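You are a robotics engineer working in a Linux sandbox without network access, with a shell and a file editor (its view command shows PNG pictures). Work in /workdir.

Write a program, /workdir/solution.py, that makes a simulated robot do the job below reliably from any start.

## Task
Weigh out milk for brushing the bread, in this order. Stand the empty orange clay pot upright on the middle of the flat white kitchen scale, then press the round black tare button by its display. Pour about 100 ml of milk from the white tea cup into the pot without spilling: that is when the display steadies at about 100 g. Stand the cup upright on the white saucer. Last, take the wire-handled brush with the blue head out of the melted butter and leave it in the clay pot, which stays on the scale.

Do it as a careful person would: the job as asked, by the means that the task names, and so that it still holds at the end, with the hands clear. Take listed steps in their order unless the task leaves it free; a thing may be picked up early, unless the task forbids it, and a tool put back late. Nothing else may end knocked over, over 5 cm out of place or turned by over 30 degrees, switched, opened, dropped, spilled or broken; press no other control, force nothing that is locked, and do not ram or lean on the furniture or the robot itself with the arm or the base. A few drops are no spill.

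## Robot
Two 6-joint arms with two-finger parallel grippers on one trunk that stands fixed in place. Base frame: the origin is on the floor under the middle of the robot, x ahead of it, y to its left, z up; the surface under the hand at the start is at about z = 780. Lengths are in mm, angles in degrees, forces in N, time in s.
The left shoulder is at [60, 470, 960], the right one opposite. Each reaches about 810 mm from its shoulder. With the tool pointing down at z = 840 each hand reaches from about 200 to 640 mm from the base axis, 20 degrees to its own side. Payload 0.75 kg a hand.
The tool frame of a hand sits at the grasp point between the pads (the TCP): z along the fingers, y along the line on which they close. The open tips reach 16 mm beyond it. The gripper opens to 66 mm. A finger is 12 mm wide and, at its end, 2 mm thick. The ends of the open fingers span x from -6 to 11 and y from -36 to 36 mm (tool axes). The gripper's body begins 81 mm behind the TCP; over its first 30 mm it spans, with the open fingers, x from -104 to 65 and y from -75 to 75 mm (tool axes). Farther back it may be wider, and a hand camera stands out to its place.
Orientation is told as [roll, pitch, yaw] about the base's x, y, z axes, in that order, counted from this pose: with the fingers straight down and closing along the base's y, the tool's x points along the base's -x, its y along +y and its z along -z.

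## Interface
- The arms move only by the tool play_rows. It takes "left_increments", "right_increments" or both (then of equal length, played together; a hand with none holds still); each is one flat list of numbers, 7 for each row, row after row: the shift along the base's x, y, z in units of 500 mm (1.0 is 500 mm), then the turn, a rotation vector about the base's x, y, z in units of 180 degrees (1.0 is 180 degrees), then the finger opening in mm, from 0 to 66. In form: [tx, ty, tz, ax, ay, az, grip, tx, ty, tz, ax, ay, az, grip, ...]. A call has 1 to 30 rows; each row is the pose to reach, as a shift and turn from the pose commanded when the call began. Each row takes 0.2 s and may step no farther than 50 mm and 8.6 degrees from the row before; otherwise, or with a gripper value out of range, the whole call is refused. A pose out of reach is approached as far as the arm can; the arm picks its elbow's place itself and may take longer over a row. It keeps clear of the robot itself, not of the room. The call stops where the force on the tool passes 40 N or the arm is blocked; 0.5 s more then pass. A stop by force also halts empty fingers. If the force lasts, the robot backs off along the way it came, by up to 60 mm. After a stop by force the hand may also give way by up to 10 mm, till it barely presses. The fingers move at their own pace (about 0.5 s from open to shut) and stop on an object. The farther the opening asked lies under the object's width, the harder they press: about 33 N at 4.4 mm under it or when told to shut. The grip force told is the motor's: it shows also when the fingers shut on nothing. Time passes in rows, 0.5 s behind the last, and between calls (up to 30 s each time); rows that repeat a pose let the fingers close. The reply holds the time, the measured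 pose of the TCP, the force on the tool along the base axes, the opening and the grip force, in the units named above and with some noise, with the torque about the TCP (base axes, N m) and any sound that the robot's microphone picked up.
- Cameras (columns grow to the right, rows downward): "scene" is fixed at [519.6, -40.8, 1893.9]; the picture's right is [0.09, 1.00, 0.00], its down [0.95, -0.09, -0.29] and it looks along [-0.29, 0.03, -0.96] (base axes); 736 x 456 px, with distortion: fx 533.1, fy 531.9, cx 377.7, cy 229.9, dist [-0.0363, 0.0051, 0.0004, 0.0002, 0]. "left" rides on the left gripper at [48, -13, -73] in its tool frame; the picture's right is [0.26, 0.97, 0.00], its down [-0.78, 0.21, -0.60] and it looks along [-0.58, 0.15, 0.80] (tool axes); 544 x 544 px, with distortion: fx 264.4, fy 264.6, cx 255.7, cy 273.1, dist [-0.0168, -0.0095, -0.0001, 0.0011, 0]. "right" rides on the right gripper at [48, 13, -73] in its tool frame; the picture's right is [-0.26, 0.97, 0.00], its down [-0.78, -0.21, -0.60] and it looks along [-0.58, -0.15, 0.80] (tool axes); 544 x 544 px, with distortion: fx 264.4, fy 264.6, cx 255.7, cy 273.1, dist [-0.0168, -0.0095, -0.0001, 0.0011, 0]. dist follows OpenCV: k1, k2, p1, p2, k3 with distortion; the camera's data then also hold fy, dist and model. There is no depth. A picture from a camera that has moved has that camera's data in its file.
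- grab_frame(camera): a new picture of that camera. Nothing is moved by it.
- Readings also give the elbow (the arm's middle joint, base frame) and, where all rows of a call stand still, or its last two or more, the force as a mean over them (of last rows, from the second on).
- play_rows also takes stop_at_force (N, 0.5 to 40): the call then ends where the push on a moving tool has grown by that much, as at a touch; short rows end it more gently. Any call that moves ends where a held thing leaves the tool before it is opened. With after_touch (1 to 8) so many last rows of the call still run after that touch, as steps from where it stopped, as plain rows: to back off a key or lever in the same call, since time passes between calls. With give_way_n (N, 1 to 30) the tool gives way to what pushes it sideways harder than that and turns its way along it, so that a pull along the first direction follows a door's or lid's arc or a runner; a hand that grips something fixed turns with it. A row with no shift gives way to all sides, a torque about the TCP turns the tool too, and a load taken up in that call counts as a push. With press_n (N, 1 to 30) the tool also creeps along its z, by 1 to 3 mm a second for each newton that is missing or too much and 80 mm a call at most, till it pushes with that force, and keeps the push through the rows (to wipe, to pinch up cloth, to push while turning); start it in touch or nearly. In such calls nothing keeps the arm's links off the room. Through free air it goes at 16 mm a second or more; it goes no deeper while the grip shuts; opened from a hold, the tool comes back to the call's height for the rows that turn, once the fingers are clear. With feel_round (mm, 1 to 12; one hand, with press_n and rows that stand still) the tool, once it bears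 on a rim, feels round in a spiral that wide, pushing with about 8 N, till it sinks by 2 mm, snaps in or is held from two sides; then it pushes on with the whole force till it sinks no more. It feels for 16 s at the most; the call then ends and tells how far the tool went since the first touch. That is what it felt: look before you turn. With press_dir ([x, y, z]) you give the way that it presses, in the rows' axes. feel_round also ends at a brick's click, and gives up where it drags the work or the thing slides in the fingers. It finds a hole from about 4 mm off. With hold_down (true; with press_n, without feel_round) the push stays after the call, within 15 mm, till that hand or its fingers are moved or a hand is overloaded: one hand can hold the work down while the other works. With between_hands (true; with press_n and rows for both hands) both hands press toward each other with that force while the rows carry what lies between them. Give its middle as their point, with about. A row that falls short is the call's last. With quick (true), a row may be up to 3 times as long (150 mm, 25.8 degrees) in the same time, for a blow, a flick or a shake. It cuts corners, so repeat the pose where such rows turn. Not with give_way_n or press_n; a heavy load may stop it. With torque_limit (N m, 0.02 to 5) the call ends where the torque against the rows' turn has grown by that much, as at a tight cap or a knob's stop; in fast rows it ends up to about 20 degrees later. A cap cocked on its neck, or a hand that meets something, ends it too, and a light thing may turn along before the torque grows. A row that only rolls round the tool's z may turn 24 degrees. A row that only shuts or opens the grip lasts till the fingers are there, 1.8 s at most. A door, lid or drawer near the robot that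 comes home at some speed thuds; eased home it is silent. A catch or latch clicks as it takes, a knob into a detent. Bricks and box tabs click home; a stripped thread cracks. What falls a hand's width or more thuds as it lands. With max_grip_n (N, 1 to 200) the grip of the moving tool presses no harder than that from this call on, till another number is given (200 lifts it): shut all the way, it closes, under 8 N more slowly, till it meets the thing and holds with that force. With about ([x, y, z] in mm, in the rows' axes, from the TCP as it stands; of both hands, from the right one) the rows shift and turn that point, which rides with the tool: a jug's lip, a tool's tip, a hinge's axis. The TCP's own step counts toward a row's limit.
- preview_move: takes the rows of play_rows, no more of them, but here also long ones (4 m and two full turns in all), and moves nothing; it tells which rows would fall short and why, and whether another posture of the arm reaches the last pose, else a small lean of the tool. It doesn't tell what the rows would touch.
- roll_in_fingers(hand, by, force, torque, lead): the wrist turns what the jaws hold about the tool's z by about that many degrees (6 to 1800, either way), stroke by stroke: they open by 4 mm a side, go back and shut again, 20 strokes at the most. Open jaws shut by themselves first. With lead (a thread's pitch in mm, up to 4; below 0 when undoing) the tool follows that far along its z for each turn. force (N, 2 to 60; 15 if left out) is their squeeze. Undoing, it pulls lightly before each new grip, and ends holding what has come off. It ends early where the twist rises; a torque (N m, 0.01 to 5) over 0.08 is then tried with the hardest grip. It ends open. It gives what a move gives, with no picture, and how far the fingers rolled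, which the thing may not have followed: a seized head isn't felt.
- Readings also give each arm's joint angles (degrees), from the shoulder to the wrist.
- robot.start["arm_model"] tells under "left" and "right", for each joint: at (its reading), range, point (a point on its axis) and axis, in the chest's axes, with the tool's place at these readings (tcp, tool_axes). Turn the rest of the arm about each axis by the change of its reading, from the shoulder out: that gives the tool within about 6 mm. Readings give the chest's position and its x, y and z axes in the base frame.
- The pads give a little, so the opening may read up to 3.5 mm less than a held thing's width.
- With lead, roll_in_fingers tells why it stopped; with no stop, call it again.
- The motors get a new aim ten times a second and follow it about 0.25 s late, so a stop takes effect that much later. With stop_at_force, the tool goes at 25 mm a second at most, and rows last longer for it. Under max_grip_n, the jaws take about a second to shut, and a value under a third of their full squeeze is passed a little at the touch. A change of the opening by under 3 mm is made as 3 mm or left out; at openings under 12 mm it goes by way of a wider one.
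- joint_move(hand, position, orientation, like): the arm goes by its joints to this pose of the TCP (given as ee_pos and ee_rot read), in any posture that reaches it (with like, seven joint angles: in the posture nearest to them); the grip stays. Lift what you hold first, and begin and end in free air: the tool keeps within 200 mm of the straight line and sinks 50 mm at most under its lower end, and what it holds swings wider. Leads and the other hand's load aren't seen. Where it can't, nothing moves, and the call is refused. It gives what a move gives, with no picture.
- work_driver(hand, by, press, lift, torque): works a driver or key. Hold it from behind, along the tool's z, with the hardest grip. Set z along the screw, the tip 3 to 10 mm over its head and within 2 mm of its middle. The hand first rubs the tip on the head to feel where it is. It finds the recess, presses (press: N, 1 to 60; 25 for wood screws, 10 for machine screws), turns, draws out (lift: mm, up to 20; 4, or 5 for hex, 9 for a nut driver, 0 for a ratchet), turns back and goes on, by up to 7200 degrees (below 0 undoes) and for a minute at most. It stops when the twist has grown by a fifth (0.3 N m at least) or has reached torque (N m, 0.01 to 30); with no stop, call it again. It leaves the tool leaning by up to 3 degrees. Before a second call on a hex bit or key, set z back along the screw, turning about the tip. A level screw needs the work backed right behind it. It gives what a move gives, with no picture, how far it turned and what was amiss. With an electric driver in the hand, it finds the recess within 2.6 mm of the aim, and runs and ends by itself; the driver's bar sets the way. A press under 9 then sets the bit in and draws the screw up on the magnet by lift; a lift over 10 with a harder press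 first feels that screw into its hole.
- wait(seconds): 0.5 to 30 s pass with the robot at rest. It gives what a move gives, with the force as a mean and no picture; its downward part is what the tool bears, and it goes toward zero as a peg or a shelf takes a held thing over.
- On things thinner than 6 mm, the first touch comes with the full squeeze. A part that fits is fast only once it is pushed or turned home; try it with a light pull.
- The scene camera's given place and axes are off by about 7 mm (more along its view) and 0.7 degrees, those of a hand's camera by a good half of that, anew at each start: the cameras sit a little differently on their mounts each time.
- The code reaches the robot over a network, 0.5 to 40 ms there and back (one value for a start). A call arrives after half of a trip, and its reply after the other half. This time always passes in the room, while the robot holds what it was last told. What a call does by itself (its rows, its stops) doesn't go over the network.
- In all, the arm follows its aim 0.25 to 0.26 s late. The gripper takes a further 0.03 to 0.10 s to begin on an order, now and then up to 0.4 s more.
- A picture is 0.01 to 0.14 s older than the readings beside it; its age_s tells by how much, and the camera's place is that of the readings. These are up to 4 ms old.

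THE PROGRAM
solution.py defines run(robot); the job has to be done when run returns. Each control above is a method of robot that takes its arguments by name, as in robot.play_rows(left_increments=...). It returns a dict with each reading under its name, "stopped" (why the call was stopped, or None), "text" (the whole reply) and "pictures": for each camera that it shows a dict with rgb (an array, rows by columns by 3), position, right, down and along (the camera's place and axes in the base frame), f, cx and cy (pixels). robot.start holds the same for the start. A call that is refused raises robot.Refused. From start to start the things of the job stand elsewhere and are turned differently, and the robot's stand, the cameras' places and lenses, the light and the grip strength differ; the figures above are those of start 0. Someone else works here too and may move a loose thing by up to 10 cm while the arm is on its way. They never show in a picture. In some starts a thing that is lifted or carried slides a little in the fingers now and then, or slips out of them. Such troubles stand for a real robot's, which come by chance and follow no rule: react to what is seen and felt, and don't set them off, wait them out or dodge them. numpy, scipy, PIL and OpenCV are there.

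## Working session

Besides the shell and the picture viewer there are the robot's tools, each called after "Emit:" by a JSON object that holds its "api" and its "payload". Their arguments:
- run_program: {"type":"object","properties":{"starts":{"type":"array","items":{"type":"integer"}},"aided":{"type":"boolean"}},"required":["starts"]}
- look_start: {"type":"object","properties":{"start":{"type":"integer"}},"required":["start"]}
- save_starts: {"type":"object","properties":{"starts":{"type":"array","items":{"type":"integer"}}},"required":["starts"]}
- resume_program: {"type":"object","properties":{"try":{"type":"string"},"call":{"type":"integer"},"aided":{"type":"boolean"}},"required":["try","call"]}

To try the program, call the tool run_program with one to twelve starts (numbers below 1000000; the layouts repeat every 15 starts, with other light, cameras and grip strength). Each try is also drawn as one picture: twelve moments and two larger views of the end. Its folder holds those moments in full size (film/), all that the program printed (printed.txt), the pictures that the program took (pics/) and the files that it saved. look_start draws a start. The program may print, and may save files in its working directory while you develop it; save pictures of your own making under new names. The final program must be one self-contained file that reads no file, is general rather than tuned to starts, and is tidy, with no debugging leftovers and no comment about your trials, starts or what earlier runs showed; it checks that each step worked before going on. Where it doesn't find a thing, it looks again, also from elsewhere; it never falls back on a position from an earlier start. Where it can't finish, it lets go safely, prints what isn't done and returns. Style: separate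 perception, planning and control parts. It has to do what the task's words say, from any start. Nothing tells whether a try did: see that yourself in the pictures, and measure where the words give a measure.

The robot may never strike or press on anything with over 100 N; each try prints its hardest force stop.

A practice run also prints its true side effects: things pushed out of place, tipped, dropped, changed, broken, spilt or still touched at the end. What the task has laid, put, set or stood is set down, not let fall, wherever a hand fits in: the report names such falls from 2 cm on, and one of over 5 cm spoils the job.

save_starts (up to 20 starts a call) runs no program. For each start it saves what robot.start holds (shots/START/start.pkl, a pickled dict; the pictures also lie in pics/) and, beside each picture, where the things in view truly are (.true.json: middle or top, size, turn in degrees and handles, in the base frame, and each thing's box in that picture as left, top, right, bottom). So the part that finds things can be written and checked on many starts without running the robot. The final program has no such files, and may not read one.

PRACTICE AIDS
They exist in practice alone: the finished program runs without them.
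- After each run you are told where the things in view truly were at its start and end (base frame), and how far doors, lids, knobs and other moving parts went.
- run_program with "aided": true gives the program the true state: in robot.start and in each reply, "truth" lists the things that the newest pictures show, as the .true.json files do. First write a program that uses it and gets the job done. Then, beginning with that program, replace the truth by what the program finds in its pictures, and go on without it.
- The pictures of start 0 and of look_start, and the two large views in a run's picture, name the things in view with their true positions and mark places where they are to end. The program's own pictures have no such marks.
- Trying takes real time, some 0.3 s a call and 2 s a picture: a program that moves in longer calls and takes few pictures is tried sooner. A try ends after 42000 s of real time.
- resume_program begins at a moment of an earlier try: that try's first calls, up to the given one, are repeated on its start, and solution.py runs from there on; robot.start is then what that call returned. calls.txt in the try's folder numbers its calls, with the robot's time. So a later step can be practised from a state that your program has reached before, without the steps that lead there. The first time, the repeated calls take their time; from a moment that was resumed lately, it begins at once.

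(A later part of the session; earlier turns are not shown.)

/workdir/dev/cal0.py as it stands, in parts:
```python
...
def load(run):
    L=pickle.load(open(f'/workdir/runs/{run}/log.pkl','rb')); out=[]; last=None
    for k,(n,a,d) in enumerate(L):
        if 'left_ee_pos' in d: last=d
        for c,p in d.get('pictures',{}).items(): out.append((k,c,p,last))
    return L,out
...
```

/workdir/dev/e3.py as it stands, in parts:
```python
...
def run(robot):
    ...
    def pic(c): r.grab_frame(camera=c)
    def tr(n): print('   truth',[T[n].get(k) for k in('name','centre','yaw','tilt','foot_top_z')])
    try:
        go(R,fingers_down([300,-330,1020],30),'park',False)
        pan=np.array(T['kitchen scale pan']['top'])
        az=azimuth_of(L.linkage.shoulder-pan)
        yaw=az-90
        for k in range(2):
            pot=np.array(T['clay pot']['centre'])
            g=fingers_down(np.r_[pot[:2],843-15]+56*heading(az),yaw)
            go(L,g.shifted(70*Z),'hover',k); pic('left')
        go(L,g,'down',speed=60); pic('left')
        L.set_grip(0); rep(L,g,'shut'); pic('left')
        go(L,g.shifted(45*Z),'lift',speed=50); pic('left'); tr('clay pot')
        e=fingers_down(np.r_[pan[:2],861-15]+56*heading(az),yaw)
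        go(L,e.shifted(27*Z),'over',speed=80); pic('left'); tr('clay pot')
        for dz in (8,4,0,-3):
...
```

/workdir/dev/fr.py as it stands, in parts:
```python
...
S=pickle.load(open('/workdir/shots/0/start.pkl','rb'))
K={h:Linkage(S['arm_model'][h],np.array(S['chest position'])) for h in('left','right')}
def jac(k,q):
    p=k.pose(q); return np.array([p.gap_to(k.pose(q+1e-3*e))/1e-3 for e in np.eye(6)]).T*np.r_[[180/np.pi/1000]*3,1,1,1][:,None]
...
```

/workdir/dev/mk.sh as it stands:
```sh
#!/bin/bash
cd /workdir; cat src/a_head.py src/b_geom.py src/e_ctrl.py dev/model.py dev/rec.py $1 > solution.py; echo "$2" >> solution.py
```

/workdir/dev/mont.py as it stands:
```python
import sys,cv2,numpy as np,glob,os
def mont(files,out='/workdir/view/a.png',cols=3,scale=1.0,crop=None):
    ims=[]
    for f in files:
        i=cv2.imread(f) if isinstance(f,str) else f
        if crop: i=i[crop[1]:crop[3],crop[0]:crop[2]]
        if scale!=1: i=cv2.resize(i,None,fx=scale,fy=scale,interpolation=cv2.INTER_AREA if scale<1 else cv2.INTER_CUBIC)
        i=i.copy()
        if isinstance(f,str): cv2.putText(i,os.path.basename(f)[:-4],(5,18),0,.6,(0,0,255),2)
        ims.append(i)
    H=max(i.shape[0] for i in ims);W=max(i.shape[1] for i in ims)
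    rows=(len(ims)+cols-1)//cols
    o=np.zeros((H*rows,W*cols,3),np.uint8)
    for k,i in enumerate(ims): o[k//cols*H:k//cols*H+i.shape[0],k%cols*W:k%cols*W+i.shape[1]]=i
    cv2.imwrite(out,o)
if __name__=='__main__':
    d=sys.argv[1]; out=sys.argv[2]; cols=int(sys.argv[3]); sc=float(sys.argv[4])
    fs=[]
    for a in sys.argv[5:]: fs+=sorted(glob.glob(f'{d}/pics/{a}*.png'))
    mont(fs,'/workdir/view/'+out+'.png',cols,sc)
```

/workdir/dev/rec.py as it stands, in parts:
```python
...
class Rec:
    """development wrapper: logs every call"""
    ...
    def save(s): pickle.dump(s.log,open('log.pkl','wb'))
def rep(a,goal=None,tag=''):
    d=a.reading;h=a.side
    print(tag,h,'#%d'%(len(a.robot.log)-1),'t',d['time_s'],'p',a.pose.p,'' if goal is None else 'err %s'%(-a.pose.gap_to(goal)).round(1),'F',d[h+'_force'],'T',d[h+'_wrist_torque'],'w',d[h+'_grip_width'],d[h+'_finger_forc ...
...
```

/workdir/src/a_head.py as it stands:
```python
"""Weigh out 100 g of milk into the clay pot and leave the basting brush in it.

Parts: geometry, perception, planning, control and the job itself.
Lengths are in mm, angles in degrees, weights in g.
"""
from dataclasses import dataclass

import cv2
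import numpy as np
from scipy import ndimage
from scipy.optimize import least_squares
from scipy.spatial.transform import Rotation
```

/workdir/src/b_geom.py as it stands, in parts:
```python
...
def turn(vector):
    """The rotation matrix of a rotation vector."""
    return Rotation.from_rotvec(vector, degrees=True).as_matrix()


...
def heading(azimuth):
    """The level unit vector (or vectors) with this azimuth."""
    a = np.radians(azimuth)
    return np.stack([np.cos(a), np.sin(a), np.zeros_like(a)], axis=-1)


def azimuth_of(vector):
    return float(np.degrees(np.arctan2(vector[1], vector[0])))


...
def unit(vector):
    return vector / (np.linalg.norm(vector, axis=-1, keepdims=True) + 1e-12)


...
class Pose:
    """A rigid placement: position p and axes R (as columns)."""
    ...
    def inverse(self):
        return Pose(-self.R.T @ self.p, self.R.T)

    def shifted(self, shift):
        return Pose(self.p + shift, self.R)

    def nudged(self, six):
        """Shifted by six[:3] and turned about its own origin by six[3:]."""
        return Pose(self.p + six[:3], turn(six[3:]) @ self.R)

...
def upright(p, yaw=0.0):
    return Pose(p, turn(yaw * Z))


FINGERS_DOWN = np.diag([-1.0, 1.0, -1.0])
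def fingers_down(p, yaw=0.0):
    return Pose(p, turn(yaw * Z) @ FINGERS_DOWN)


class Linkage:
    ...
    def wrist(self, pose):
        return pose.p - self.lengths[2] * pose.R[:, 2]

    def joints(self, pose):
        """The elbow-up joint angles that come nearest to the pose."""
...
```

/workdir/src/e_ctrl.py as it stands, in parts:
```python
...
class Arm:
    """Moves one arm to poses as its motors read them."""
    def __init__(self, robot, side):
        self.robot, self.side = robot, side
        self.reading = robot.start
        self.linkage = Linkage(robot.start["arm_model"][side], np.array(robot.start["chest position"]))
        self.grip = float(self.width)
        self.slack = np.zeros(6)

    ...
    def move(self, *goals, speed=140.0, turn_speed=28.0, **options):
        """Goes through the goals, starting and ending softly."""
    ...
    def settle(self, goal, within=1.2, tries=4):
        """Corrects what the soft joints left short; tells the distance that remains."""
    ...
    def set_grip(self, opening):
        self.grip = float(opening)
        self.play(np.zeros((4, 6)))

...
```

```bash
cd /workdir/dev && cat > fr3.py <<'E'
from fr import *
def hist(run,h):
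    L=pickle.load(open(run+'/log.pkl','rb')); S=L[0][2]
    rd=lambda d:Pose(d[h+'_ee_pos'],Rotation.from_euler('xyz',d[h+'_ee_rot'],degrees=True).as_matrix()@FINGERS_DOWN)
    c=fingers_down(S[h+'_ee_pos']); out=[]
    for i,(n,a,d) in enumerate(L):
        if n=='play_rows' and h+'_increments' in a:
            c=c.nudged(np.array(a[h+'_increments'][-7:-1])*[500,500,500,180,180,180])
            if d['stopped'] or 'out of reach' in d['text']: break
            q=K[h].joints(rd(d)); out.append((i,q,K[h].joints(c)-q,np.r_[d[h+'_force'],d[h+'_wrist_torque']],d[h+'_grip_width']))
    return out
for h in('right','left'):
  R=hist('/workdir/runs/005_start0',h)
  for wr in(0,1):
    for lam in(1e-4,.03,.1):
        A=[];b=[]
        for i,q,e,W,w in R:
            J=jac(K[h],q)*np.r_[1,1,1,wr,wr,wr][:,None]; M=np.linalg.solve(J@J.T+lam**2*np.eye(6),J)[:3]
            A.append(np.c_[M*e,M]); b.append(W[:3])
        A=np.concatenate(A);b=np.concatenate(b); x=np.linalg.lstsq(A,b,rcond=1e-6)[0]
        print(h,wr,lam,len(b)//3,x,'rms %.2f of %.2f'%(np.std(A@x-b),np.std(b)))
  print(np.percentile([r[2] for r in R],[2,15,50,85,98],axis=0))
E
python3 fr3.py
```

```text
right 0 0.0001 67 [-1.15 -1.78 -7.1  -0.35 -3.5  -0.    0.47  1.34  0.45 -1.59 -3.94 -0.  ] rms 4.59 of 7.93
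right 0 0.03 67 [-1.15 -1.81 -7.18 -0.32 -3.53 -0.    0.47  1.34  0.45 -1.61 -3.97 -0.  ] rms 4.59 of 7.93
right 0 0.1 67 [-1.13 -2.11 -7.89  0.04 -3.77 -0.    0.54  1.36  0.4  -1.79 -4.27 -0.  ] rms 4.61 of 7.93
right 1 0.0001 67 [-1.33 -1.59 -1.78 -1.19  0.48  0.77  0.35 -1.55 -1.7   1.65 -1.43 -0.54] rms 5.25 of 7.93
right 1 0.03 67 [-1.32 -1.64 -1.88 -1.2   0.45  0.74  0.41 -1.48 -1.63  1.59 -1.43 -0.59] rms 5.23 of 7.93
right 1 0.1 67 [-1.2  -2.09 -2.77 -1.16  0.2   0.5   0.57 -0.93 -1.1   1.   -1.42 -0.71] rms 5.12 of 7.93
[[-0.59 -2.94 -1.22 -0.72 -2.66 -2.83]
 [-0.28 -1.7  -0.46 -0.51 -2.29 -1.73]
 [ 0.18  0.09  0.09  0.3  -1.33  0.08]
 [ 0.49  1.15  0.74  2.51 -0.34  0.72]
 [ 0.84  2.04  1.02  3.58  0.71  0.99]]
left 0 0.0001 28 [-1.3  -1.65 -9.5  -4.24 -0.23  0.    2.16 -0.48 -0.48 -5.35 -3.14  0.  ] rms 3.70 of 6.87
left 0 0.03 28 [-1.31 -1.68 -9.59 -4.26 -0.21  0.    2.17 -0.56 -0.39 -5.38 -3.29  0.  ] rms 3.71 of 6.87
left 0 0.1 28 [ -1.47  -1.93 -10.43  -4.38  -0.13   0.     2.34  -1.48   0.54  -5.66  -4.93   0.  ] rms 3.79 of 6.87
left 1 0.0001 28 [ -1.72  -1.5   -3.33  12.04   0.16   0.77   7.01  -1.82  -3.3  -19.35  -2.77  -6.91] rms 3.52 of 6.87
left 1 0.03 28 [ -1.83  -1.54  -3.48  11.94   0.21   0.85   7.68  -2.13  -3.65 -21.21  -3.05  -7.52] rms 3.53 of 6.87
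left 1 0.1 28 [ -2.44  -1.96  -4.98   7.3    0.69   1.56  10.05  -3.55  -5.38 -27.65  -4.07  -9.46] rms 3.63 of 6.87
[[-0.02 -2.11 -1.   -0.81 -1.62 -0.45]
 [ 0.08 -1.81 -0.72 -0.76 -1.44 -0.04]
 [ 0.25  0.24 -0.17 -0.5  -0.98  0.4 ]
 [ 0.42  1.38  0.09 -0.14 -0.48  0.98]
 [ 0.57  1.74  0.38  0.22 -0.26  1.1 ]]
```

```bash
cd /workdir && cat > dev/e5.py <<'E'
np.set_printoptions(suppress=True,precision=1,linewidth=200)
def run(robot):
    r=Rec(robot); L=Arm(r,'left'); R=Arm(r,'right'); T=r.truth
    def go(a,g,tag='',settle=True,say=False,**k):
        a.move(g,**k)
        if settle: a.settle(g)
        if say: rep(a,g,tag)
    def pic(c): r.grab_frame(camera=c)
    def tr(n): print('   truth',[T[n].get(k) for k in('name','centre','yaw','tilt','foot_top_z')])
    try:
        pic('scene'); b=T['basting brush']; t=np.radians(b['tilt']); d=np.cos(t)*heading(b['yaw'])+np.sin(t)*Z
        tip=np.array(b['centre'])-74*d; S=112
        g=fingers_down(tip+S*d,b['yaw']); g.R=g.R@turn(-15*Y)
        print('tool z',g.R[:,2])
        go(L,g.shifted(130*Z),'high',False); pic('left')
        go(L,g.shifted(60*Z),'hover'); pic('left'); L.set_grip(40)
        go(L,g,'down',speed=50,say=1); pic('left')
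        L.set_grip(0); rep(L,g,'shut'); pic('left'); tr('basting brush')
        go(L,g.shifted(60*Z),'lift',speed=50,say=1); pic('left'); tr('basting brush')
        B=upright(tip,b['yaw']); H=B.inverse()@g
        pot=np.array(T['clay pot']['centre']); az=azimuth_of(L.linkage.shoulder-pot)
        e=upright(np.r_[pot[:2],811]-24*heading(az),az)@H
        go(L,g.shifted(105*Z),'lift',False); pic('left')
        go(L,e.shifted(80*Z),'over',speed=90,say=1); pic('left'); pic('scene'); tr('basting brush')
        go(L,e.shifted(12*Z),'in',speed=40,say=1); pic('left'); tr('basting brush')
        for dz in (6,2,-2): go(L,e.shifted(dz*Z),'lower',False,speed=30,say=1); pic('left'); tr('basting brush')
        L.set_grip(30); pic('left'); tr('basting brush')
        go(L,e.shifted(100*Z),'up',False); L.set_grip(66); pic('left'); tr('basting brush')
    finally: r.save()
E
dev/mk.sh dev/e5.py
```

```text
(no output)
```

Emit:
{"api": "resume_program", "payload": {"try": "runs/005_start0", "call": 213, "aided": true}}

```text
start 0: the program ran to its end; ended at 356 s after 53 calls; force stops 0; side effects: spilled 14 ml or g; basting brush was dropped, not set down; something was spilt; picture: runs/009_start0/film.png
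truly, at the start (base frame, mm): clay pot middle [272.0, 298.0, 812.0], turned -71.0 degrees; kitchen scale pan top [360.0, 18.0, 798.0], turned 0.0 degrees; kitchen scale tare button middle [415.0, -86.0, 799.0], slid to -0.0 (shut 0.0, open 2.0); tea cup middle [322.0, -221.0, 823.0], turned -83.0 degrees; saucer top [377.0, -440.0, 784.0], turned 20.0 degrees; basting brush middle [509.0, 250.0, 831.0], turned 44.0 degrees; kitchen scale middle [360.0, 0.0, 789.0], turned 0.0 degrees; melted butter bowl middle [480.0, 220.0, 802.0], turned -90.0 degrees; bell pepper strip middle [504.0, 58.0, 811.0], turned 83.0 degrees; bell pepper strip middle [513.0, 36.0, 805.0], turned -47.0 degrees; bell pepper strip middle [511.0, 63.0, 803.0], turned -111.0 degrees; bell pepper strip middle [512.0, 75.0, 808.0], turned 56.0 degrees; bell pepper strip middle [518.0, 57.0, 805.0], turned 66.0 degrees; bell pepper strip middle [521.0, 46.0, 800.0], turned 109.0 degrees; bell pepper strip middle [532.0, 62.0, 809.0], turned -106.0 degrees; bell pepper strip middle [536.0, 42.0, 801.0], turned 20.0 degrees
truly, at the end (base frame, mm): clay pot middle [383.0, -55.0, 830.0], turned -131.0 degrees; kitchen scale pan top [360.0, 18.0, 798.0], turned 0.0 degrees; tea cup middle [392.0, -428.0, 827.0], turned 47.0 degrees; saucer top [377.0, -440.0, 784.0], turned 20.0 degrees; basting brush middle [333.0, 67.0, 802.0], turned 118.0 degrees; kitchen scale middle [360.0, 0.0, 789.0], turned 0.0 degrees; saucer middle [377.0, -440.0, 788.0], turned 20.0 degrees; melted butter bowl middle [480.0, 220.0, 802.0], turned -90.0 degrees; bell pepper bowl middle [535.0, 54.0, 799.0], turned -90.0 degrees; bell pepper strip middle [546.0, 39.0, 797.0], turned -143.0 degrees; bell pepper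 strip middle [547.0, 30.0, 802.0], turned 28.0 degrees; parsley sprig middle [548.0, -40.0, 794.0], turned -103.0 degrees; parsley sprig middle [555.0, -37.0, 793.0], turned -105.0 degrees; bread slice middle [626.0, -376.0, 813.0]; parsley sprig middle [566.0, -24.0, 797.0], turned -170.0 degrees; parsley sprig middle [555.0, -57.0, 796.0], turned -53.0 degrees
truly, parts that move: kitchen scale tare button slides from 0 (shut) to 2 (open) mm: -0 at the start, -0 to 1.7 on the way, 1.6 at the end
w 8.6 32.3
   truth ['basting brush', [352.0, 57.0, 940.0], 123.0, 37, [891.0, 989.0]]
TEXT 33 left hand out of reach, approached as far as the arm can: row 4 (row 4: joint 6 at its end (1 is at the shoulder); short by 8.0 mm and 1.0 degrees)
TEXT 34 left hand out of reach, approached as far as the arm can: row 3 (row 3: joint 6 at its end (1 is at the shoulder); short by 8.0 mm and 1.0 degrees)
TEXT 35 left hand out of reach, approached as far as the arm can: row 3 (row 3: joint 6 at its end (1 is at the shoulder); short by 10.0 mm and 1.0 degrees)
TEXT 36 left hand out of reach, approached as far as the arm can: row 3 (row 3: joint 6 at its end (1 is at the shoulder); short by 7.0 mm and 1.0 degrees)
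TEXT 37 left hand out of reach, approached as far as the arm can: row 3 (row 3: joint 6 at its end (1 is at the shoulder); short by 9.0 mm and 1.0 degrees)
in left #37 t 316.8 p [333.2  81.8 925.6] err [ 9.2  6.4 36.8 -0.2  0.5 -3.3] F [2.7, -3.5, 4.7] T [0.35, 0.27, 0.03] w 8.6 33.4
   truth ['basting brush', [353.0, 56.0, 902.0], 123.0, 36, [854.0, 950.0]]
TEXT 41 left hand out of reach, approached as far as the arm can: row 24 (row 24: joint 6 at its end (1 is at the shoulder); short by 2.0 mm and 4.0 degrees)
lower left #41 t 333.6 p [326.8  76.5 883.4] err [2.8 1.1 0.6 1.9 0.6 6.2] F [-11.2, 18.8, -0.1] T [-0.4, -0.32, 0.16] w 8.4 33.0
   truth ['basting brush', [351.0, 55.0, 860.0], 135.0, 37, [811.0, 909.0]]
TEXT 43 left hand out of reach, approached as far as the arm can: row 3 (row 3: joint 6 at its end (1 is at the shoulder); short by 3.0 mm and 4.0 degrees)
lower left #43 t 334.7 p [324.9  73.7 881.6] err [ 0.9 -1.7  2.8  1.6  0.1  5.2] F [9.4, -8.4, 4.9] T [0.31, 0.22, 0.17] w 8.4 33.0
   truth ['basting brush', [349.0, 52.0, 859.0], 134.0, 36, [810.0, 907.0]]
TEXT 47 left hand out of reach, approached as far as the arm can: row 24 (row 24: joint 6 at its end (1 is at the shoulder); short by 2.0 mm and 3.0 degrees)
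TEXT 47 heard: click
lower left #47 t 351.5 p [322.9  77.5 871.4] err [-1.1  2.1 -3.4  1.1  1.7 -5. ] F [-9.3, 13.6, -4.0] T [-0.22, -0.13, -0.05] w 8.4 31.8
   truth ['basting brush', [341.0, 51.0, 848.0], 118.0, 37, [799.0, 896.0]]
   truth ['basting brush', [333.0, 67.0, 802.0], 118.0, 0, [798.0, 807.0]]
TEXT 51 left hand out of reach, approached as far as the arm can: row 3 (row 3: joint 6 at its end (1 is at the shoulder); short by 20.0 mm and 2.0 degrees)
   truth ['basting brush', [333.0, 67.0, 802.0], 118.0, 0, [798.0, 807.0]]
```

```bash
cd /workdir && head -12 runs/009_start0/printed.txt | cut -c1-200; python3 - <<'E'
import sys; sys.path.insert(0,'dev')
from mont import mont
import glob
fs=sorted(glob.glob('runs/009_start0/pics/*left.png'))
mont(fs[:8],'view/a.png',4,.9)
E
```

```text
tool z [ 0.2  0.2 -1. ]
down left #14 t 291.0 p [531.1 272.3 853.2] err [-0.   0.9 -0.1  0.2  0.2  0.2] F [-7.3, 5.1, -3.9] T [-0.21, -0.39, -0.1] w 39.8 0.1
shut left #16 t 292.6 p [531.6 271.5 853.7] err [ 0.5  0.1  0.4  0.1  0.1 -0. ] F [-1.2, 1.1, 0.0] T [-0.2, -0.11, -0.04] w 8.4 32.4
   truth ['basting brush', [510.0, 249.0, 831.0], 44.0, 36, [784.0, 879.0]]
lift left #22 t 301.4 p [530.7 271.5 913.9] err [-0.4  0.1  0.6 -0.1  0.  -0. ] F [-8.6, 5.1, -6.1] T [-0.17, -0.43, -0.15] w 8.6 33.0
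   truth ['basting brush', [509.0, 249.0, 891.0], 45.0, 36, [844.0, 939.0]]
TEXT 26 left hand out of reach, approached as far as the arm can: row 18 (row 18: joint 6 at its end (1 is at the shoulder); short by 9.0 mm and 3.0 degrees)
TEXT 27 left hand out of reach, approached as far as the arm can: row 2 (row 2: joint 6 at its end (1 is at the shoulder); short by 5.0 mm and 2.0 degrees)
TEXT 28 left hand out of reach, approached as far as the arm can: row 2 (row 2: joint 6 at its end (1 is at the shoulder); short by 5.0 mm and 1.0 degrees)
TEXT 29 left hand out of reach, approached as far as the arm can: row 2 (row 2: joint 6 at its end (1 is at the shoulder); short by 5.0 mm and 1.0 degrees)
TEXT 30 left hand out of reach, approached as far as the arm can: row 2 (row 2: joint 6 at its end (1 is at the shoulder); short by 4.0 mm and 1.0 degrees)
over left #30 t 310.9 p [333.1  81.9 963.3] err [ 9.1  6.5  6.5  1.3  0.  -3.9] F [4.7, -7.9, 5.9] T [0.44, 0.18, -0.01] w 8.6 32.3
```

View /workdir/view/a.png

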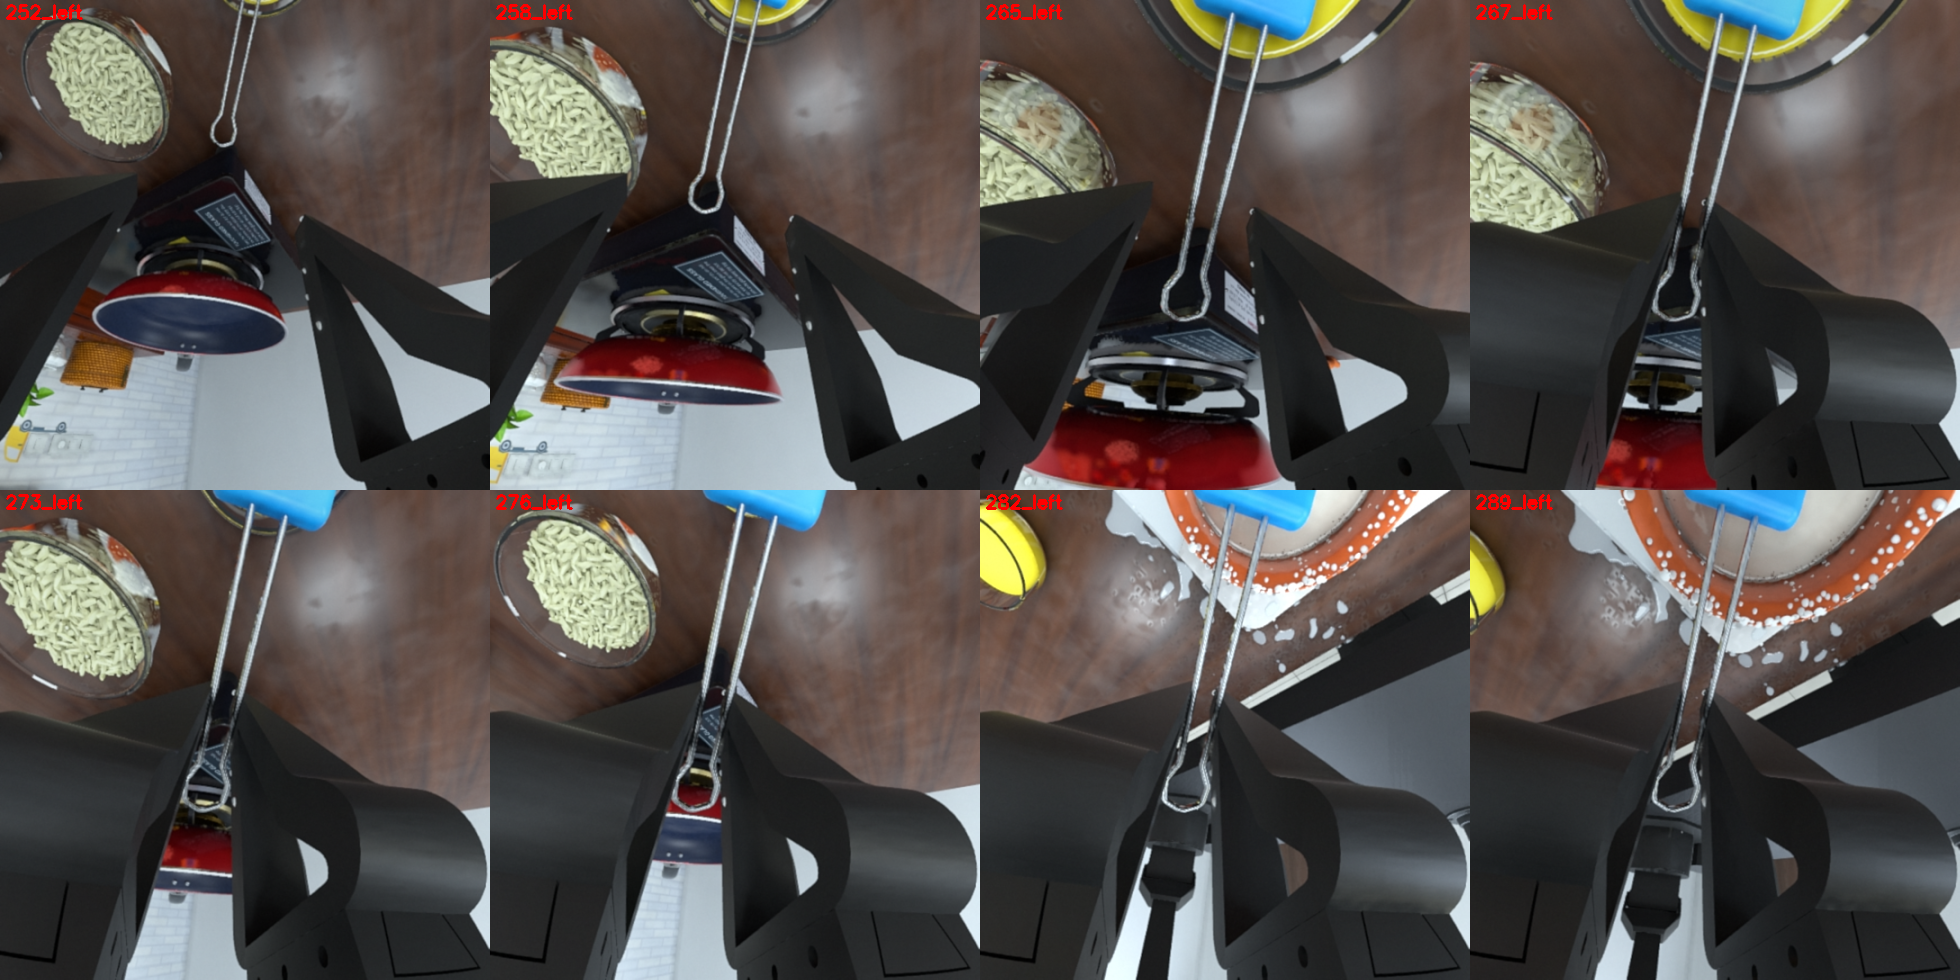

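```bash
cd /workdir/dev && cat > s1.py <<'E'
from fr import *
np.set_printoptions(precision=0)
for s in range(17):
    d=pickle.load(open(f'../shots/{s}/start.pkl','rb')); p=d['pictures']['scene']
    tool=Pose(d['left_ee_pos'],Rotation.from_euler('xyz',d['left_ee_rot'],degrees=True).as_matrix()@FINGERS_DOWN)
    c=d['pictures']['left']; m=tool.inverse()@Pose(c['position'],np.array([c['right'],c['down'],c['along']]).T)
    print(s,np.array(d['left_ee_pos']),np.array(d['right_ee_pos']),np.array(d['left_ee_rot']),'cam',np.array(p['position']),round(p['f']),p['rgb'].shape[:2],'mount',m.p,(m.R[:,2]*100),round(c['f']),round(c['cx']),round(c['cy']),np.array(d['chest position']))
print(K['left'].limits)
E
python3 s1.py
```

```text
0 [ 384.  313. 1094.] [ 288.  -32. 1046.] [0. 0. 0.] cam [ 520.  -41. 1894.] 533 (456, 736) mount [ 48. -13. -72.] [-58.  15.  80.] 264 256 273 [  0.  -0. 960.]
1 [ 395.  310. 1085.] [ 287.  -44. 1047.] [ 0.  0. -0.] cam [ 447.  117. 1812.] 414 (456, 736) mount [ 48. -13. -72.] [-58.  15.  80.] 264 256 273 [ -0.   0. 960.]
2 [ 262.  126. 1077.] [ 280.  -78. 1087.] [1. 0. 0.] cam [ 666.  269. 2114.] 597 (456, 736) mount [ 49. -13. -71.] [-57.  15.  80.] 264 256 273 [ -0.  -0. 960.]
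3 [ 275.   92. 1070.] [ 262. -125. 1073.] [ 1.  0. -0.] cam [ 603.  107. 2172.] 597 (456, 736) mount [ 48. -13. -72.] [-58.  15.  80.] 264 256 273 [  0.   0. 960.]
4 [ 308.  176. 1080.] [ 270. -104. 1076.] [ 1.  0. -0.] cam [ 538. -358. 1828.] 405 (456, 736) mount [ 48. -12. -72.] [-58.  15.  80.] 264 256 273 [ -0.   0. 960.]
5 [ 318.  158. 1047.] [ 330. -129. 1047.] [ 0.  0. -0.] cam [ 106.   96. 2166.] 597 (456, 736) mount [ 48. -13. -72.] [-58.  15.  80.] 264 256 273 [  0.   0. 960.]
6 [ 312.  168. 1089.] [ 325. -142. 1047.] [ 0.  0. -0.] cam [ 635. -159. 1779.] 441 (456, 736) mount [ 48. -13. -72.] [-58.  15.  80.] 264 256 273 [ -0.  -0. 960.]
7 [ 332.  124. 1047.] [ 336. -113. 1046.] [ 0.  0. -0.] cam [ 284. -300. 1859.] 340 (456, 736) mount [ 48. -13. -72.] [-58.  15.  80.] 264 256 273 [ -0.  -0. 960.]
8 [ 365.  206. 1047.] [ 280.  -76. 1084.] [ 0.  0. -0.] cam [ 276. -202. 1890.] 360 (456, 736) mount [ 49. -12. -72.] [-58.  15.  80.] 264 256 273 [ -0.   0. 960.]
9 [ 313.  166. 1047.] [ 332. -123. 1047.] [ 0.  0. -0.] cam [ 792.   93. 2154.] 597 (456, 736) mount [ 48. -13. -72.] [-58.  15.  80.] 264 256 273 [  0.   0. 960.]
10 [ 301.  186. 1122.] [ 341.  -97. 1046.] [ 0.  0. -0.] cam [ 608.  -48. 1808.] 502 (456, 736) mount [ 48. -13. -72.] [-58.  15.  80.] 264 256 273 [ -0.   0. 960.]
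11 [ 299.  191. 1109.] [ 284.  -60. 1046.] [ 0.  0. -0.] cam [ 539. -370. 1850.] 371 (456, 736) mount [ 49. -13. -72.] [-58.  15.  80.] 264 256 273 [ -0.  -0. 960.]
12 [ 268.  112. 1104.] [ 327. -136. 1047.] [ 1.  0. -0.] cam [ 562. -298. 1868.] 375 (456, 736) mount [ 48. -13. -72.] [-58.  15.  80.] 264 256 273 [ -0.   0. 960.]
13 [ 281.  216. 1137.] [ 286.  -46. 1073.] [ 0.  0. -0.] cam [ 676. -103. 2184.] 597 (456, 736) mount [ 48. -13. -72.] [-58.  15.  80.] 264 256 273 [  0.   0. 960.]
14 [ 348.  233. 1082.] [ 289.  -29. 1075.] [ 0.  0. -0.] cam [ 396.  -52. 2220.] 516 (456, 736) mount [ 48. -13. -72.] [-58.  15.  80.] 264 256 273 [  0.   0. 960.]
15 [ 297.  194. 1107.] [ 279.  -77. 1105.] [0. 0. 0.] cam [ 555. -200. 1873.] 382 (456, 736) mount [ 48. -13. -72.] [-58.  15.  80.] 264 256 273 [ -0.   0. 960.]
16 [ 295.  197. 1122.] [ 283.  -62. 1047.] [0. 0. 0.] cam [ 149.  -91. 2184.] 594 (456, 736) mount [ 49. -13. -72.] [-58.  15.  80.] 264 256 273 [ -0.   0. 960.]
[[-175.  175.]
 [-104.   70.]
 [   2.  178.]
 [-175.  175.]
 [-105.  126.]
 [-175.  175.]]
```

```bash
cd /workdir && cat > dev/e6.py <<'E'
np.set_printoptions(suppress=True,precision=1,linewidth=200)
SIDE={'left':1,'right':-1}
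def margin(k,pose):
    q=k.joints(pose); span=np.linalg.norm(k.wrist(pose)-k.shoulder)
    return min((575-span)/2,(q-k.limits[:,0]).min()-8,(k.limits[:,1]-q).min()-8,q[4]-12)
def look_pose(arm,target,distance,swing=0.):
    k=arm.linkage; s=SIDE[arm.side]; best=None
    for lean in range(0,41,5):
        az=azimuth_of(target-k.shoulder)
        R=turn(az*Z)@turn(-lean*Y)@turn((swing+s*15)*Z)@FINGERS_DOWN
        ray=R@unit(np.array([-.15,.04*s,1]))
        p=Pose(target-distance*ray-R@[48,-13*s,-73],R)
        if margin(k,p)>10: return p
    return p
def run(robot):
    r=Rec(robot); L=Arm(r,'left'); R=Arm(r,'right'); T=r.truth; r.tags={}
    def go(a,g,settle=False,**k):
        for t in range(3):
            try:
                a.move(g,speed=180,turn_speed=35,**k)
                if settle: a.settle(g,2,2)
                break
            except Halted as h: rep(a,g,' HALT')
    seen={}
    def pic(c,tag):
        d=r.grab_frame(camera=c); d['tag']=tag
        for n in('clay pot','tea cup','saucer','basting brush','kitchen scale','melted butter bowl'):
            if n in T:
                p=np.array(T[n].get('centre') or T[n]['top'])
                if n in seen and np.linalg.norm(p-seen[n])>3: print('MOVED',tag,n,seen[n],p,T[n]['yaw'],T[n].get('tilt'))
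                seen[n]=p
    park=lambda a:go(a,fingers_down([250,SIDE[a.side]*560,1020],SIDE[a.side]*10))
    try:
        park(R); park(L); pic('scene','scene')
        sc=np.r_[T['kitchen scale']['centre'][:2],798]
        go(L,look_pose(L,sc,310)); pic('left','scale')
        pot=lambda:np.r_[T['clay pot']['centre'][:2],843]
        go(L,look_pose(L,pot(),270)); pic('left','pot')
        az=azimuth_of(L.linkage.shoulder-sc)
        g=fingers_down(pot()+56*heading(az)+55*Z,az-90); print('pot margin',margin(L.linkage,g.shifted(-70*Z)))
        go(L,g); pic('left','pothover')
        def brush():
            b=T['basting brush']; t=np.radians(b['tilt']); d=np.cos(t)*heading(b['yaw'])+np.sin(t)*Z
            return np.array(b['centre']),d,b['yaw']
        c,d,y=brush(); go(L,look_pose(L,c,250)); pic('left','brush')
        c,d,y=brush()
        for lean in range(0,31,5):
            g=fingers_down(c+38*d,y); g.R=g.R@turn(-lean*Y)
            if margin(L.linkage,g.shifted(45*Z-25*heading(y)))>0: break
        print('brush lean',lean,margin(L.linkage,g))
        go(L,g.shifted(45*Z-25*heading(y))); pic('left','brushhover')
        go(L,fingers_down([280,250,1000],-30))
        disp=sc+[2,-86,0]
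        d=unit(np.array([.6,.1,-.8])); xx=np.array([-.7,-.5,-.6]); xx=unit(xx-d*(xx@d))
        RL=np.c_[xx,np.cross(d,xx),d]; W=Pose(disp+[-178,5,138]-RL@[48,-13,-73],RL)
        go(L,W.shifted([-20,120,40]));go(L,W); pic('left','watch'); go(L,W.shifted([-20,120,60])); park(L)
        go(R,look_pose(R,sc,310)); pic('right','scale')
        b=sc+[55,-86,3]; go(R,fingers_down(b+90*Z,30)); pic('right','button')
        cup=lambda:np.r_[T['tea cup']['centre'][:2],865]-17.7*heading(T['tea cup']['yaw'])
        go(R,look_pose(R,cup(),250)); pic('right','cup')
        HOLD=Pose([0,41,-15],turn(10*Y)@np.diag([1.,-1,-1])); cy=T['tea cup']['yaw']
        h=max(range(150,281,10),key=lambda h:min(margin(R.linkage,upright(cup(),cy-h)@HOLD),25)-abs(h-200)*.05)
        g=upright(cup(),cy-h)@HOLD; print('cup margin',h,margin(R.linkage,g))
        go(R,g.shifted(70*Z)); pic('right','cuphover')
        sa=np.array(T['saucer']['top']); go(R,look_pose(R,sa,290)); pic('right','saucer'); pic('scene','scene2')
    finally: r.save()
E
dev/mk.sh dev/e6.py
```

```text
(no output)
```

Emit:
{"api": "run_program", "payload": {"starts": [1,2,3,4,5], "aided": true}}

```text
start 1: the program ran to its end; ended at 58 s after 30 calls; force stops 0; side effects: none; picture: runs/010_start1/film.png
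truly, at the start (base frame, mm): clay pot middle [261.0, 225.0, 812.0], turned -33.0 degrees; kitchen scale pan top [360.0, 18.0, 798.0], turned 0.0 degrees; kitchen scale tare button middle [415.0, -86.0, 799.0], slid to -0.0 (shut 0.0, open 2.0); tea cup middle [385.0, -204.0, 823.0], turned -106.0 degrees; saucer top [268.0, -375.0, 784.0], turned 179.0 degrees; basting brush middle [509.0, 250.0, 831.0], turned 44.0 degrees; kitchen scale middle [360.0, 0.0, 789.0], turned 0.0 degrees; melted butter bowl middle [480.0, 220.0, 802.0], turned -90.0 degrees; bell pepper strip middle [504.0, 58.0, 811.0], turned 83.0 degrees; bell pepper strip middle [513.0, 36.0, 805.0], turned -47.0 degrees; bell pepper strip middle [512.0, 75.0, 808.0], turned 56.0 degrees; bell pepper strip middle [518.0, 57.0, 805.0], turned 66.0 degrees; bell pepper strip middle [521.0, 46.0, 800.0], turned 109.0 degrees; bell pepper strip middle [532.0, 62.0, 809.0], turned -106.0 degrees; bell pepper strip middle [536.0, 42.0, 801.0], turned 20.0 degrees; bell pepper strip middle [537.0, 51.0, 804.0], turned -173.0 degrees
truly, at the end (base frame, mm): clay pot middle [261.0, 225.0, 812.0], turned -33.0 degrees; kitchen scale pan top [360.0, 18.0, 798.0], turned 0.0 degrees; kitchen scale tare button middle [415.0, -86.0, 799.0], slid to -0.0 (shut 0.0, open 2.0); tea cup middle [385.0, -204.0, 823.0], turned -106.0 degrees; saucer top [268.0, -375.0, 784.0], turned 179.0 degrees; basting brush middle [509.0, 250.0, 831.0], turned 44.0 degrees; saucer middle [268.0, -375.0, 788.0], turned 179.0 degrees; sweetcorn bowl middle [555.0, -206.0, 799.0], turned -90.0 degrees; bread slice middle [626.0, -376.0, 813.0]; bread slice middle [644.0, -358.0, 800.0]; serving board middle [664.0, -344.0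, 788.0], turned -61.0 degrees; kitchen scale middle [360.0, 0.0, 789.0], turned 0.0 degrees; diced tomato bowl middle [571.0, -128.0, 799.0], turned -90.0 degrees
truly, parts that move: kitchen scale tare button slides from 0 (shut) to 2 (open) mm: -0 at the start, -0 to -0 on the way, -0 at the end
pot margin 27.880700443630417
brush lean 0 24.124285359356804
cup margin 160 29.339946703803918

start 2: the program ran to its end; ended at 59 s after 30 calls; force stops 0; side effects: none; picture: runs/010_start2/film.png
truly, at the start (base frame, mm): clay pot middle [299.0, 198.0, 812.0], turned 174.0 degrees; kitchen scale pan top [360.0, 18.0, 798.0], turned 0.0 degrees; kitchen scale tare button middle [415.0, -86.0, 799.0], slid to -0.0 (shut 0.0, open 2.0); tea cup middle [351.0, -190.0, 823.0], turned 150.0 degrees; saucer top [393.0, -371.0, 784.0], turned 108.0 degrees; basting brush middle [509.0, 250.0, 831.0], turned 44.0 degrees; kitchen scale middle [360.0, 0.0, 789.0], turned 0.0 degrees; bell pepper strip middle [504.0, 58.0, 811.0], turned 83.0 degrees; melted butter bowl middle [480.0, 220.0, 802.0], turned -90.0 degrees; bell pepper strip middle [512.0, 75.0, 808.0], turned 56.0 degrees; bell pepper strip middle [511.0, 63.0, 803.0], turned -111.0 degrees; bell pepper strip middle [518.0, 57.0, 805.0], turned 66.0 degrees; bell pepper strip middle [513.0, 36.0, 805.0], turned -47.0 degrees; bell pepper strip middle [532.0, 62.0, 809.0], turned -106.0 degrees; bell pepper strip middle [521.0, 46.0, 800.0], turned 109.0 degrees; bell pepper strip middle [539.0, 75.0, 804.0], turned -176.0 degrees
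truly, at the end (base frame, mm): clay pot middle [299.0, 198.0, 812.0], turned 174.0 degrees; kitchen scale pan top [360.0, 18.0, 798.0], turned 0.0 degrees; kitchen scale tare button middle [415.0, -86.0, 799.0], slid to -0.0 (shut 0.0, open 2.0); tea cup middle [351.0, -190.0, 823.0], turned 150.0 degrees; saucer top [393.0, -371.0, 784.0], turned 108.0 degrees; basting brush middle [509.0, 250.0, 831.0], turned 44.0 degrees; saucer middle [393.0, -371.0, 788.0], turned 108.0 degrees; bread slice middle [626.0, -376.0, 813.0]; sweetcorn bowl middle [555.0, -206.0, 799.0], turned -90.0 degrees; bread slice middle [644.0, -358.0, 800.0]; serving board middle [664.0, -344.0, 788.0], turned -61.0 degrees; diced tomato bowl middle [571.0, -128.0, 799.0], turned -90.0 degrees; parsley sprig middle [555.0, -57.0, 796.0], turned -53.0 degrees; olive bowl middle [678.0, -155.0, 803.0], turned -90.0 degrees; parsley sprig middle [577.0, -65.0, 798.0], turned 14.0 degrees; parsley sprig middle [567.0, -49.0, 802.0], turned -27.0 degrees
truly, parts that move: kitchen scale tare button slides from 0 (shut) to 2 (open) mm: -0 at the start, -0 to -0 on the way, -0 at the end
pot margin 30.766709919383636
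brush lean 0 24.131384088828263
cup margin 200 34.407712174083606

start 3: the program ran to its end; ended at 63 s after 31 calls; force stops 0; side effects: none; picture: runs/010_start3/film.png
truly, at the start (base frame, mm): clay pot middle [300.0, 185.0, 812.0], turned 29.0 degrees; kitchen scale pan top [360.0, -32.0, 798.0], turned 0.0 degrees; kitchen scale tare button middle [415.0, -136.0, 799.0], slid to -0.0 (shut 0.0, open 2.0); tea cup middle [279.0, -240.0, 823.0], turned -174.0 degrees; saucer top [383.0, -470.0, 784.0], turned 91.0 degrees; basting brush middle [509.0, 200.0, 831.0], turned 44.0 degrees; kitchen scale middle [360.0, -50.0, 789.0], turned 0.0 degrees; melted butter bowl middle [480.0, 170.0, 802.0], turned -90.0 degrees; bell pepper strip middle [504.0, 8.0, 811.0], turned 83.0 degrees; bell pepper strip middle [512.0, 25.0, 808.0], turned 56.0 degrees; bell pepper strip middle [511.0, 13.0, 803.0], turned -111.0 degrees; bell pepper strip middle [518.0, 8.0, 805.0], turned 66.0 degrees; bell pepper strip middle [513.0, -14.0, 805.0], turned -47.0 degrees; bell pepper strip middle [532.0, 12.0, 809.0], turned -106.0 degrees; bell pepper strip middle [521.0, -4.0, 800.0], turned 109.0 degrees; bell pepper strip middle [539.0, 25.0, 804.0], turned -176.0 degrees
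truly, at the end (base frame, mm): clay pot middle [300.0, 185.0, 812.0], turned 29.0 degrees; kitchen scale pan top [360.0, -32.0, 798.0], turned 0.0 degrees; kitchen scale tare button middle [415.0, -136.0, 799.0], slid to -0.0 (shut 0.0, open 2.0); tea cup middle [279.0, -240.0, 823.0], turned -174.0 degrees; saucer top [383.0, -470.0, 784.0], turned 91.0 degrees; basting brush middle [509.0, 200.0, 831.0], turned 44.0 degrees; saucer middle [383.0, -470.0, 788.0], turned 91.0 degrees; bread slice middle [626.0, -426.0, 813.0]; bread slice middle [644.0, -408.0, 800.0]; serving board middle [664.0, -394.0, 788.0], turned -60.0 degrees; sweetcorn bowl middle [555.0, -256.0, 799.0], turned -90.0 degrees; diced tomato bowl middle [571.0, -178.0, 799.0], turned -90.0 degrees; olive bowl middle [678.0, -204.0, 803.0], turned -90.0 degrees; parsley sprig middle [555.0, -106.0, 796.0], turned -53.0 degrees
truly, parts that move: kitchen scale tare button slides from 0 (shut) to 2 (open) mm: -0 at the start, -0 to -0 on the way, -0 at the end
pot margin 31.570265166184328
brush lean 0 17.15893202348815
cup margin 200 38.62806234367741

start 4: the program crashed; ended at 0 s after 1 calls; force stops 0; side effects: none; picture: runs/010_start4/film.png
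truly, at the start (base frame, mm): clay pot middle [344.0, 230.0, 812.0], turned 173.0 degrees; kitchen scale pan top [360.0, 18.0, 798.0], turned 0.0 degrees; kitchen scale tare button middle [415.0, -86.0, 799.0], slid to -0.0 (shut 0.0, open 2.0); tea cup middle [266.0, -193.0, 823.0], turned -3.0 degrees; saucer top [265.0, -472.0, 784.0], turned 21.0 degrees; basting brush middle [509.0, 250.0, 831.0], turned 44.0 degrees; kitchen scale middle [360.0, 0.0, 789.0], turned 0.0 degrees; melted butter bowl middle [480.0, 220.0, 802.0], turned -90.0 degrees; bell pepper strip middle [504.0, 58.0, 811.0], turned 83.0 degrees; bell pepper strip middle [512.0, 75.0, 808.0], turned 56.0 degrees; bell pepper strip middle [518.0, 57.0, 805.0], turned 66.0 degrees; bell pepper strip middle [532.0, 62.0, 809.0], turned -106.0 degrees; bell pepper strip middle [513.0, 36.0, 805.0], turned -47.0 degrees; bell pepper strip middle [539.0, 75.0, 804.0], turned -176.0 degrees; bell pepper strip middle [548.0, 54.0, 809.0], turned -63.0 degrees; bell pepper bowl middle [535.0, 54.0, 799.0], turned -90.0 degrees
truly, at the end (base frame, mm): clay pot middle [344.0, 230.0, 812.0], turned 173.0 degrees; kitchen scale pan top [360.0, 18.0, 798.0], turned 0.0 degrees; kitchen scale tare button middle [415.0, -86.0, 799.0], slid to -0.0 (shut 0.0, open 2.0); tea cup middle [266.0, -193.0, 823.0], turned -3.0 degrees; saucer top [265.0, -472.0, 784.0], turned 21.0 degrees; basting brush middle [509.0, 250.0, 831.0], turned 44.0 degrees; kitchen scale middle [360.0, 0.0, 789.0], turned 0.0 degrees; melted butter bowl middle [480.0, 220.0, 802.0], turned -90.0 degrees; bell pepper strip middle [504.0, 58.0, 811.0], turned 83.0 degrees; bell pepper strip middle [512.0, 75.0, 808.0], turned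 56.0 degrees; bell pepper strip middle [518.0, 57.0, 805.0], turned 66.0 degrees; bell pepper strip middle [532.0, 62.0, 809.0], turned -106.0 degrees; bell pepper strip middle [513.0, 36.0, 805.0], turned -47.0 degrees; bell pepper strip middle [539.0, 75.0, 804.0], turned -176.0 degrees; bell pepper strip middle [548.0, 54.0, 809.0], turned -63.0 degrees; bell pepper bowl middle [535.0, 54.0, 799.0], turned -90.0 degrees
truly, parts that move: kitchen scale tare button slides from 0 (shut) to 2 (open) mm: -0 at the start, -0 to -0 on the way, -0 at the end
Traceback (most recent call last):
  File "solution.py", line 311, in run
    park(R); park(L); pic('scene','scene')
    ~~~~^^^
  File "solution.py", line 309, in <lambda>
    park=lambda a:go(a,fingers_down([250,SIDE[a.side]*560,1020],SIDE[a.side]*10))
                  ~~^^^^^^^^^^^^^^^^^^^^^^^^^^^^^^^^^^^^^^^^^^^^^^^^^^^^^^^^^^^^^
  File "solution.py", line 297, in go
    a.move(g,speed=180,turn_speed=35,**k)
    ~~~~~~^^^^^^^^^^^^^^^^^^^^^^^^^^^^^^^
  File "solution.py", line 237, in move
    self.follow([at((leg + s) / legs * times[-1]) for s in shares], **options)
    ~~~~~~~~~~~^^^^^^^^^^^^^^^^^^^^^^^^^^^^^^^^^^^^^^^^^^^^^^^^^^^^^^^^^^^^^^^
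  File "solution.py", line 210, in follow
    self.play(steps, **options)
    ~~~~~~~~~^^^^^^^^^^^^^^^^^^
  File "solution.py", line 191, in play
    self.reading = self.robot.play_rows(**{self.side + "_increments": rows.ravel().tolist()}, **options)
                   ~~~~~~~~~~~~~~~~~~~~^^^^^^^^^^^^^^^^^^^^^^^^^^^^^^^^^^^^^^^^^^^^^^^^^^^^^^^^^^^^^^^^^
  File "solution.py", line 267, in f
    d=getattr(s.r,n)(**k); s.log.append((n,k,d)); s.upd(d)
Refused: 66.1 is not a number from 0 to 66

start 5: the program ran to its end; ended at 55 s after 30 calls; force stops 0; side effects: none; picture: runs/010_start5/film.png
truly, at the start (base frame, mm): clay pot middle [301.0, 193.0, 812.0], turned -90.0 degrees; kitchen scale pan top [360.0, 18.0, 798.0], turned 0.0 degrees; kitchen scale tare button middle [415.0, -86.0, 799.0], slid to -0.0 (shut 0.0, open 2.0); tea cup middle [394.0, -197.0, 823.0], turned -5.0 degrees; saucer top [264.0, -372.0, 784.0], turned 8.0 degrees; basting brush middle [509.0, 250.0, 831.0], turned 44.0 degrees; kitchen scale middle [360.0, 0.0, 789.0], turned 0.0 degrees; melted butter bowl middle [480.0, 220.0, 802.0], turned -90.0 degrees; bell pepper strip middle [504.0, 58.0, 811.0], turned 83.0 degrees; bell pepper strip middle [512.0, 75.0, 808.0], turned 56.0 degrees; bell pepper strip middle [518.0, 57.0, 805.0], turned 66.0 degrees; bell pepper strip middle [532.0, 62.0, 809.0], turned -106.0 degrees; bell pepper strip middle [513.0, 36.0, 805.0], turned -47.0 degrees; bell pepper strip middle [539.0, 75.0, 804.0], turned -176.0 degrees; bell pepper strip middle [521.0, 46.0, 800.0], turned 109.0 degrees; parsley sprig middle [555.0, -57.0, 796.0], turned -53.0 degrees
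truly, at the end (base frame, mm): clay pot middle [301.0, 193.0, 812.0], turned -90.0 degrees; kitchen scale pan top [360.0, 18.0, 798.0], turned 0.0 degrees; kitchen scale tare button middle [415.0, -86.0, 799.0], slid to -0.0 (shut 0.0, open 2.0); tea cup middle [394.0, -197.0, 823.0], turned -5.0 degrees; saucer top [264.0, -372.0, 784.0], turned 8.0 degrees; basting brush middle [509.0, 250.0, 831.0], turned 44.0 degrees; saucer middle [264.0, -372.0, 788.0], turned 8.0 degrees; sweetcorn bowl middle [555.0, -206.0, 799.0], turned -90.0 degrees; bread slice middle [626.0, -376.0, 813.0]; bread slice middle [644.0, -358.0, 800.0]; serving board middle [664.0, -344.0, 788.0], turned -61.0 degrees; kitchen scale middle [360.0, 0.0, 789.0], turned 0.0 degrees; diced tomato bowl middle [571.0, -128.0, 799.0], turned -90.0 degrees
truly, parts that move: kitchen scale tare button slides from 0 (shut) to 2 (open) mm: -0 at the start, -0 to -0 on the way, -0 at the end
pot margin 31.16756760323821
brush lean 0 24.147708395520795
cup margin 200 36.08892090319701
```

```bash
cd /workdir && sed -i 's/self.grip = float(self.width)/self.grip = float(np.clip(self.width, SHUT, OPEN))/' src/e_ctrl.py && dev/mk.sh dev/e6.py && python3 - <<'E'
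import sys; sys.path.insert(0,'dev')
from mont import mont
import glob
fs=[f for f in sorted(glob.glob('runs/010_start2/pics/*.png')) if '/000' not in f]
mont([f for f in fs if 'scene' not in f]+[fs[0]],'view/a.png',4,.72)
E
```

```text
(no output)
```

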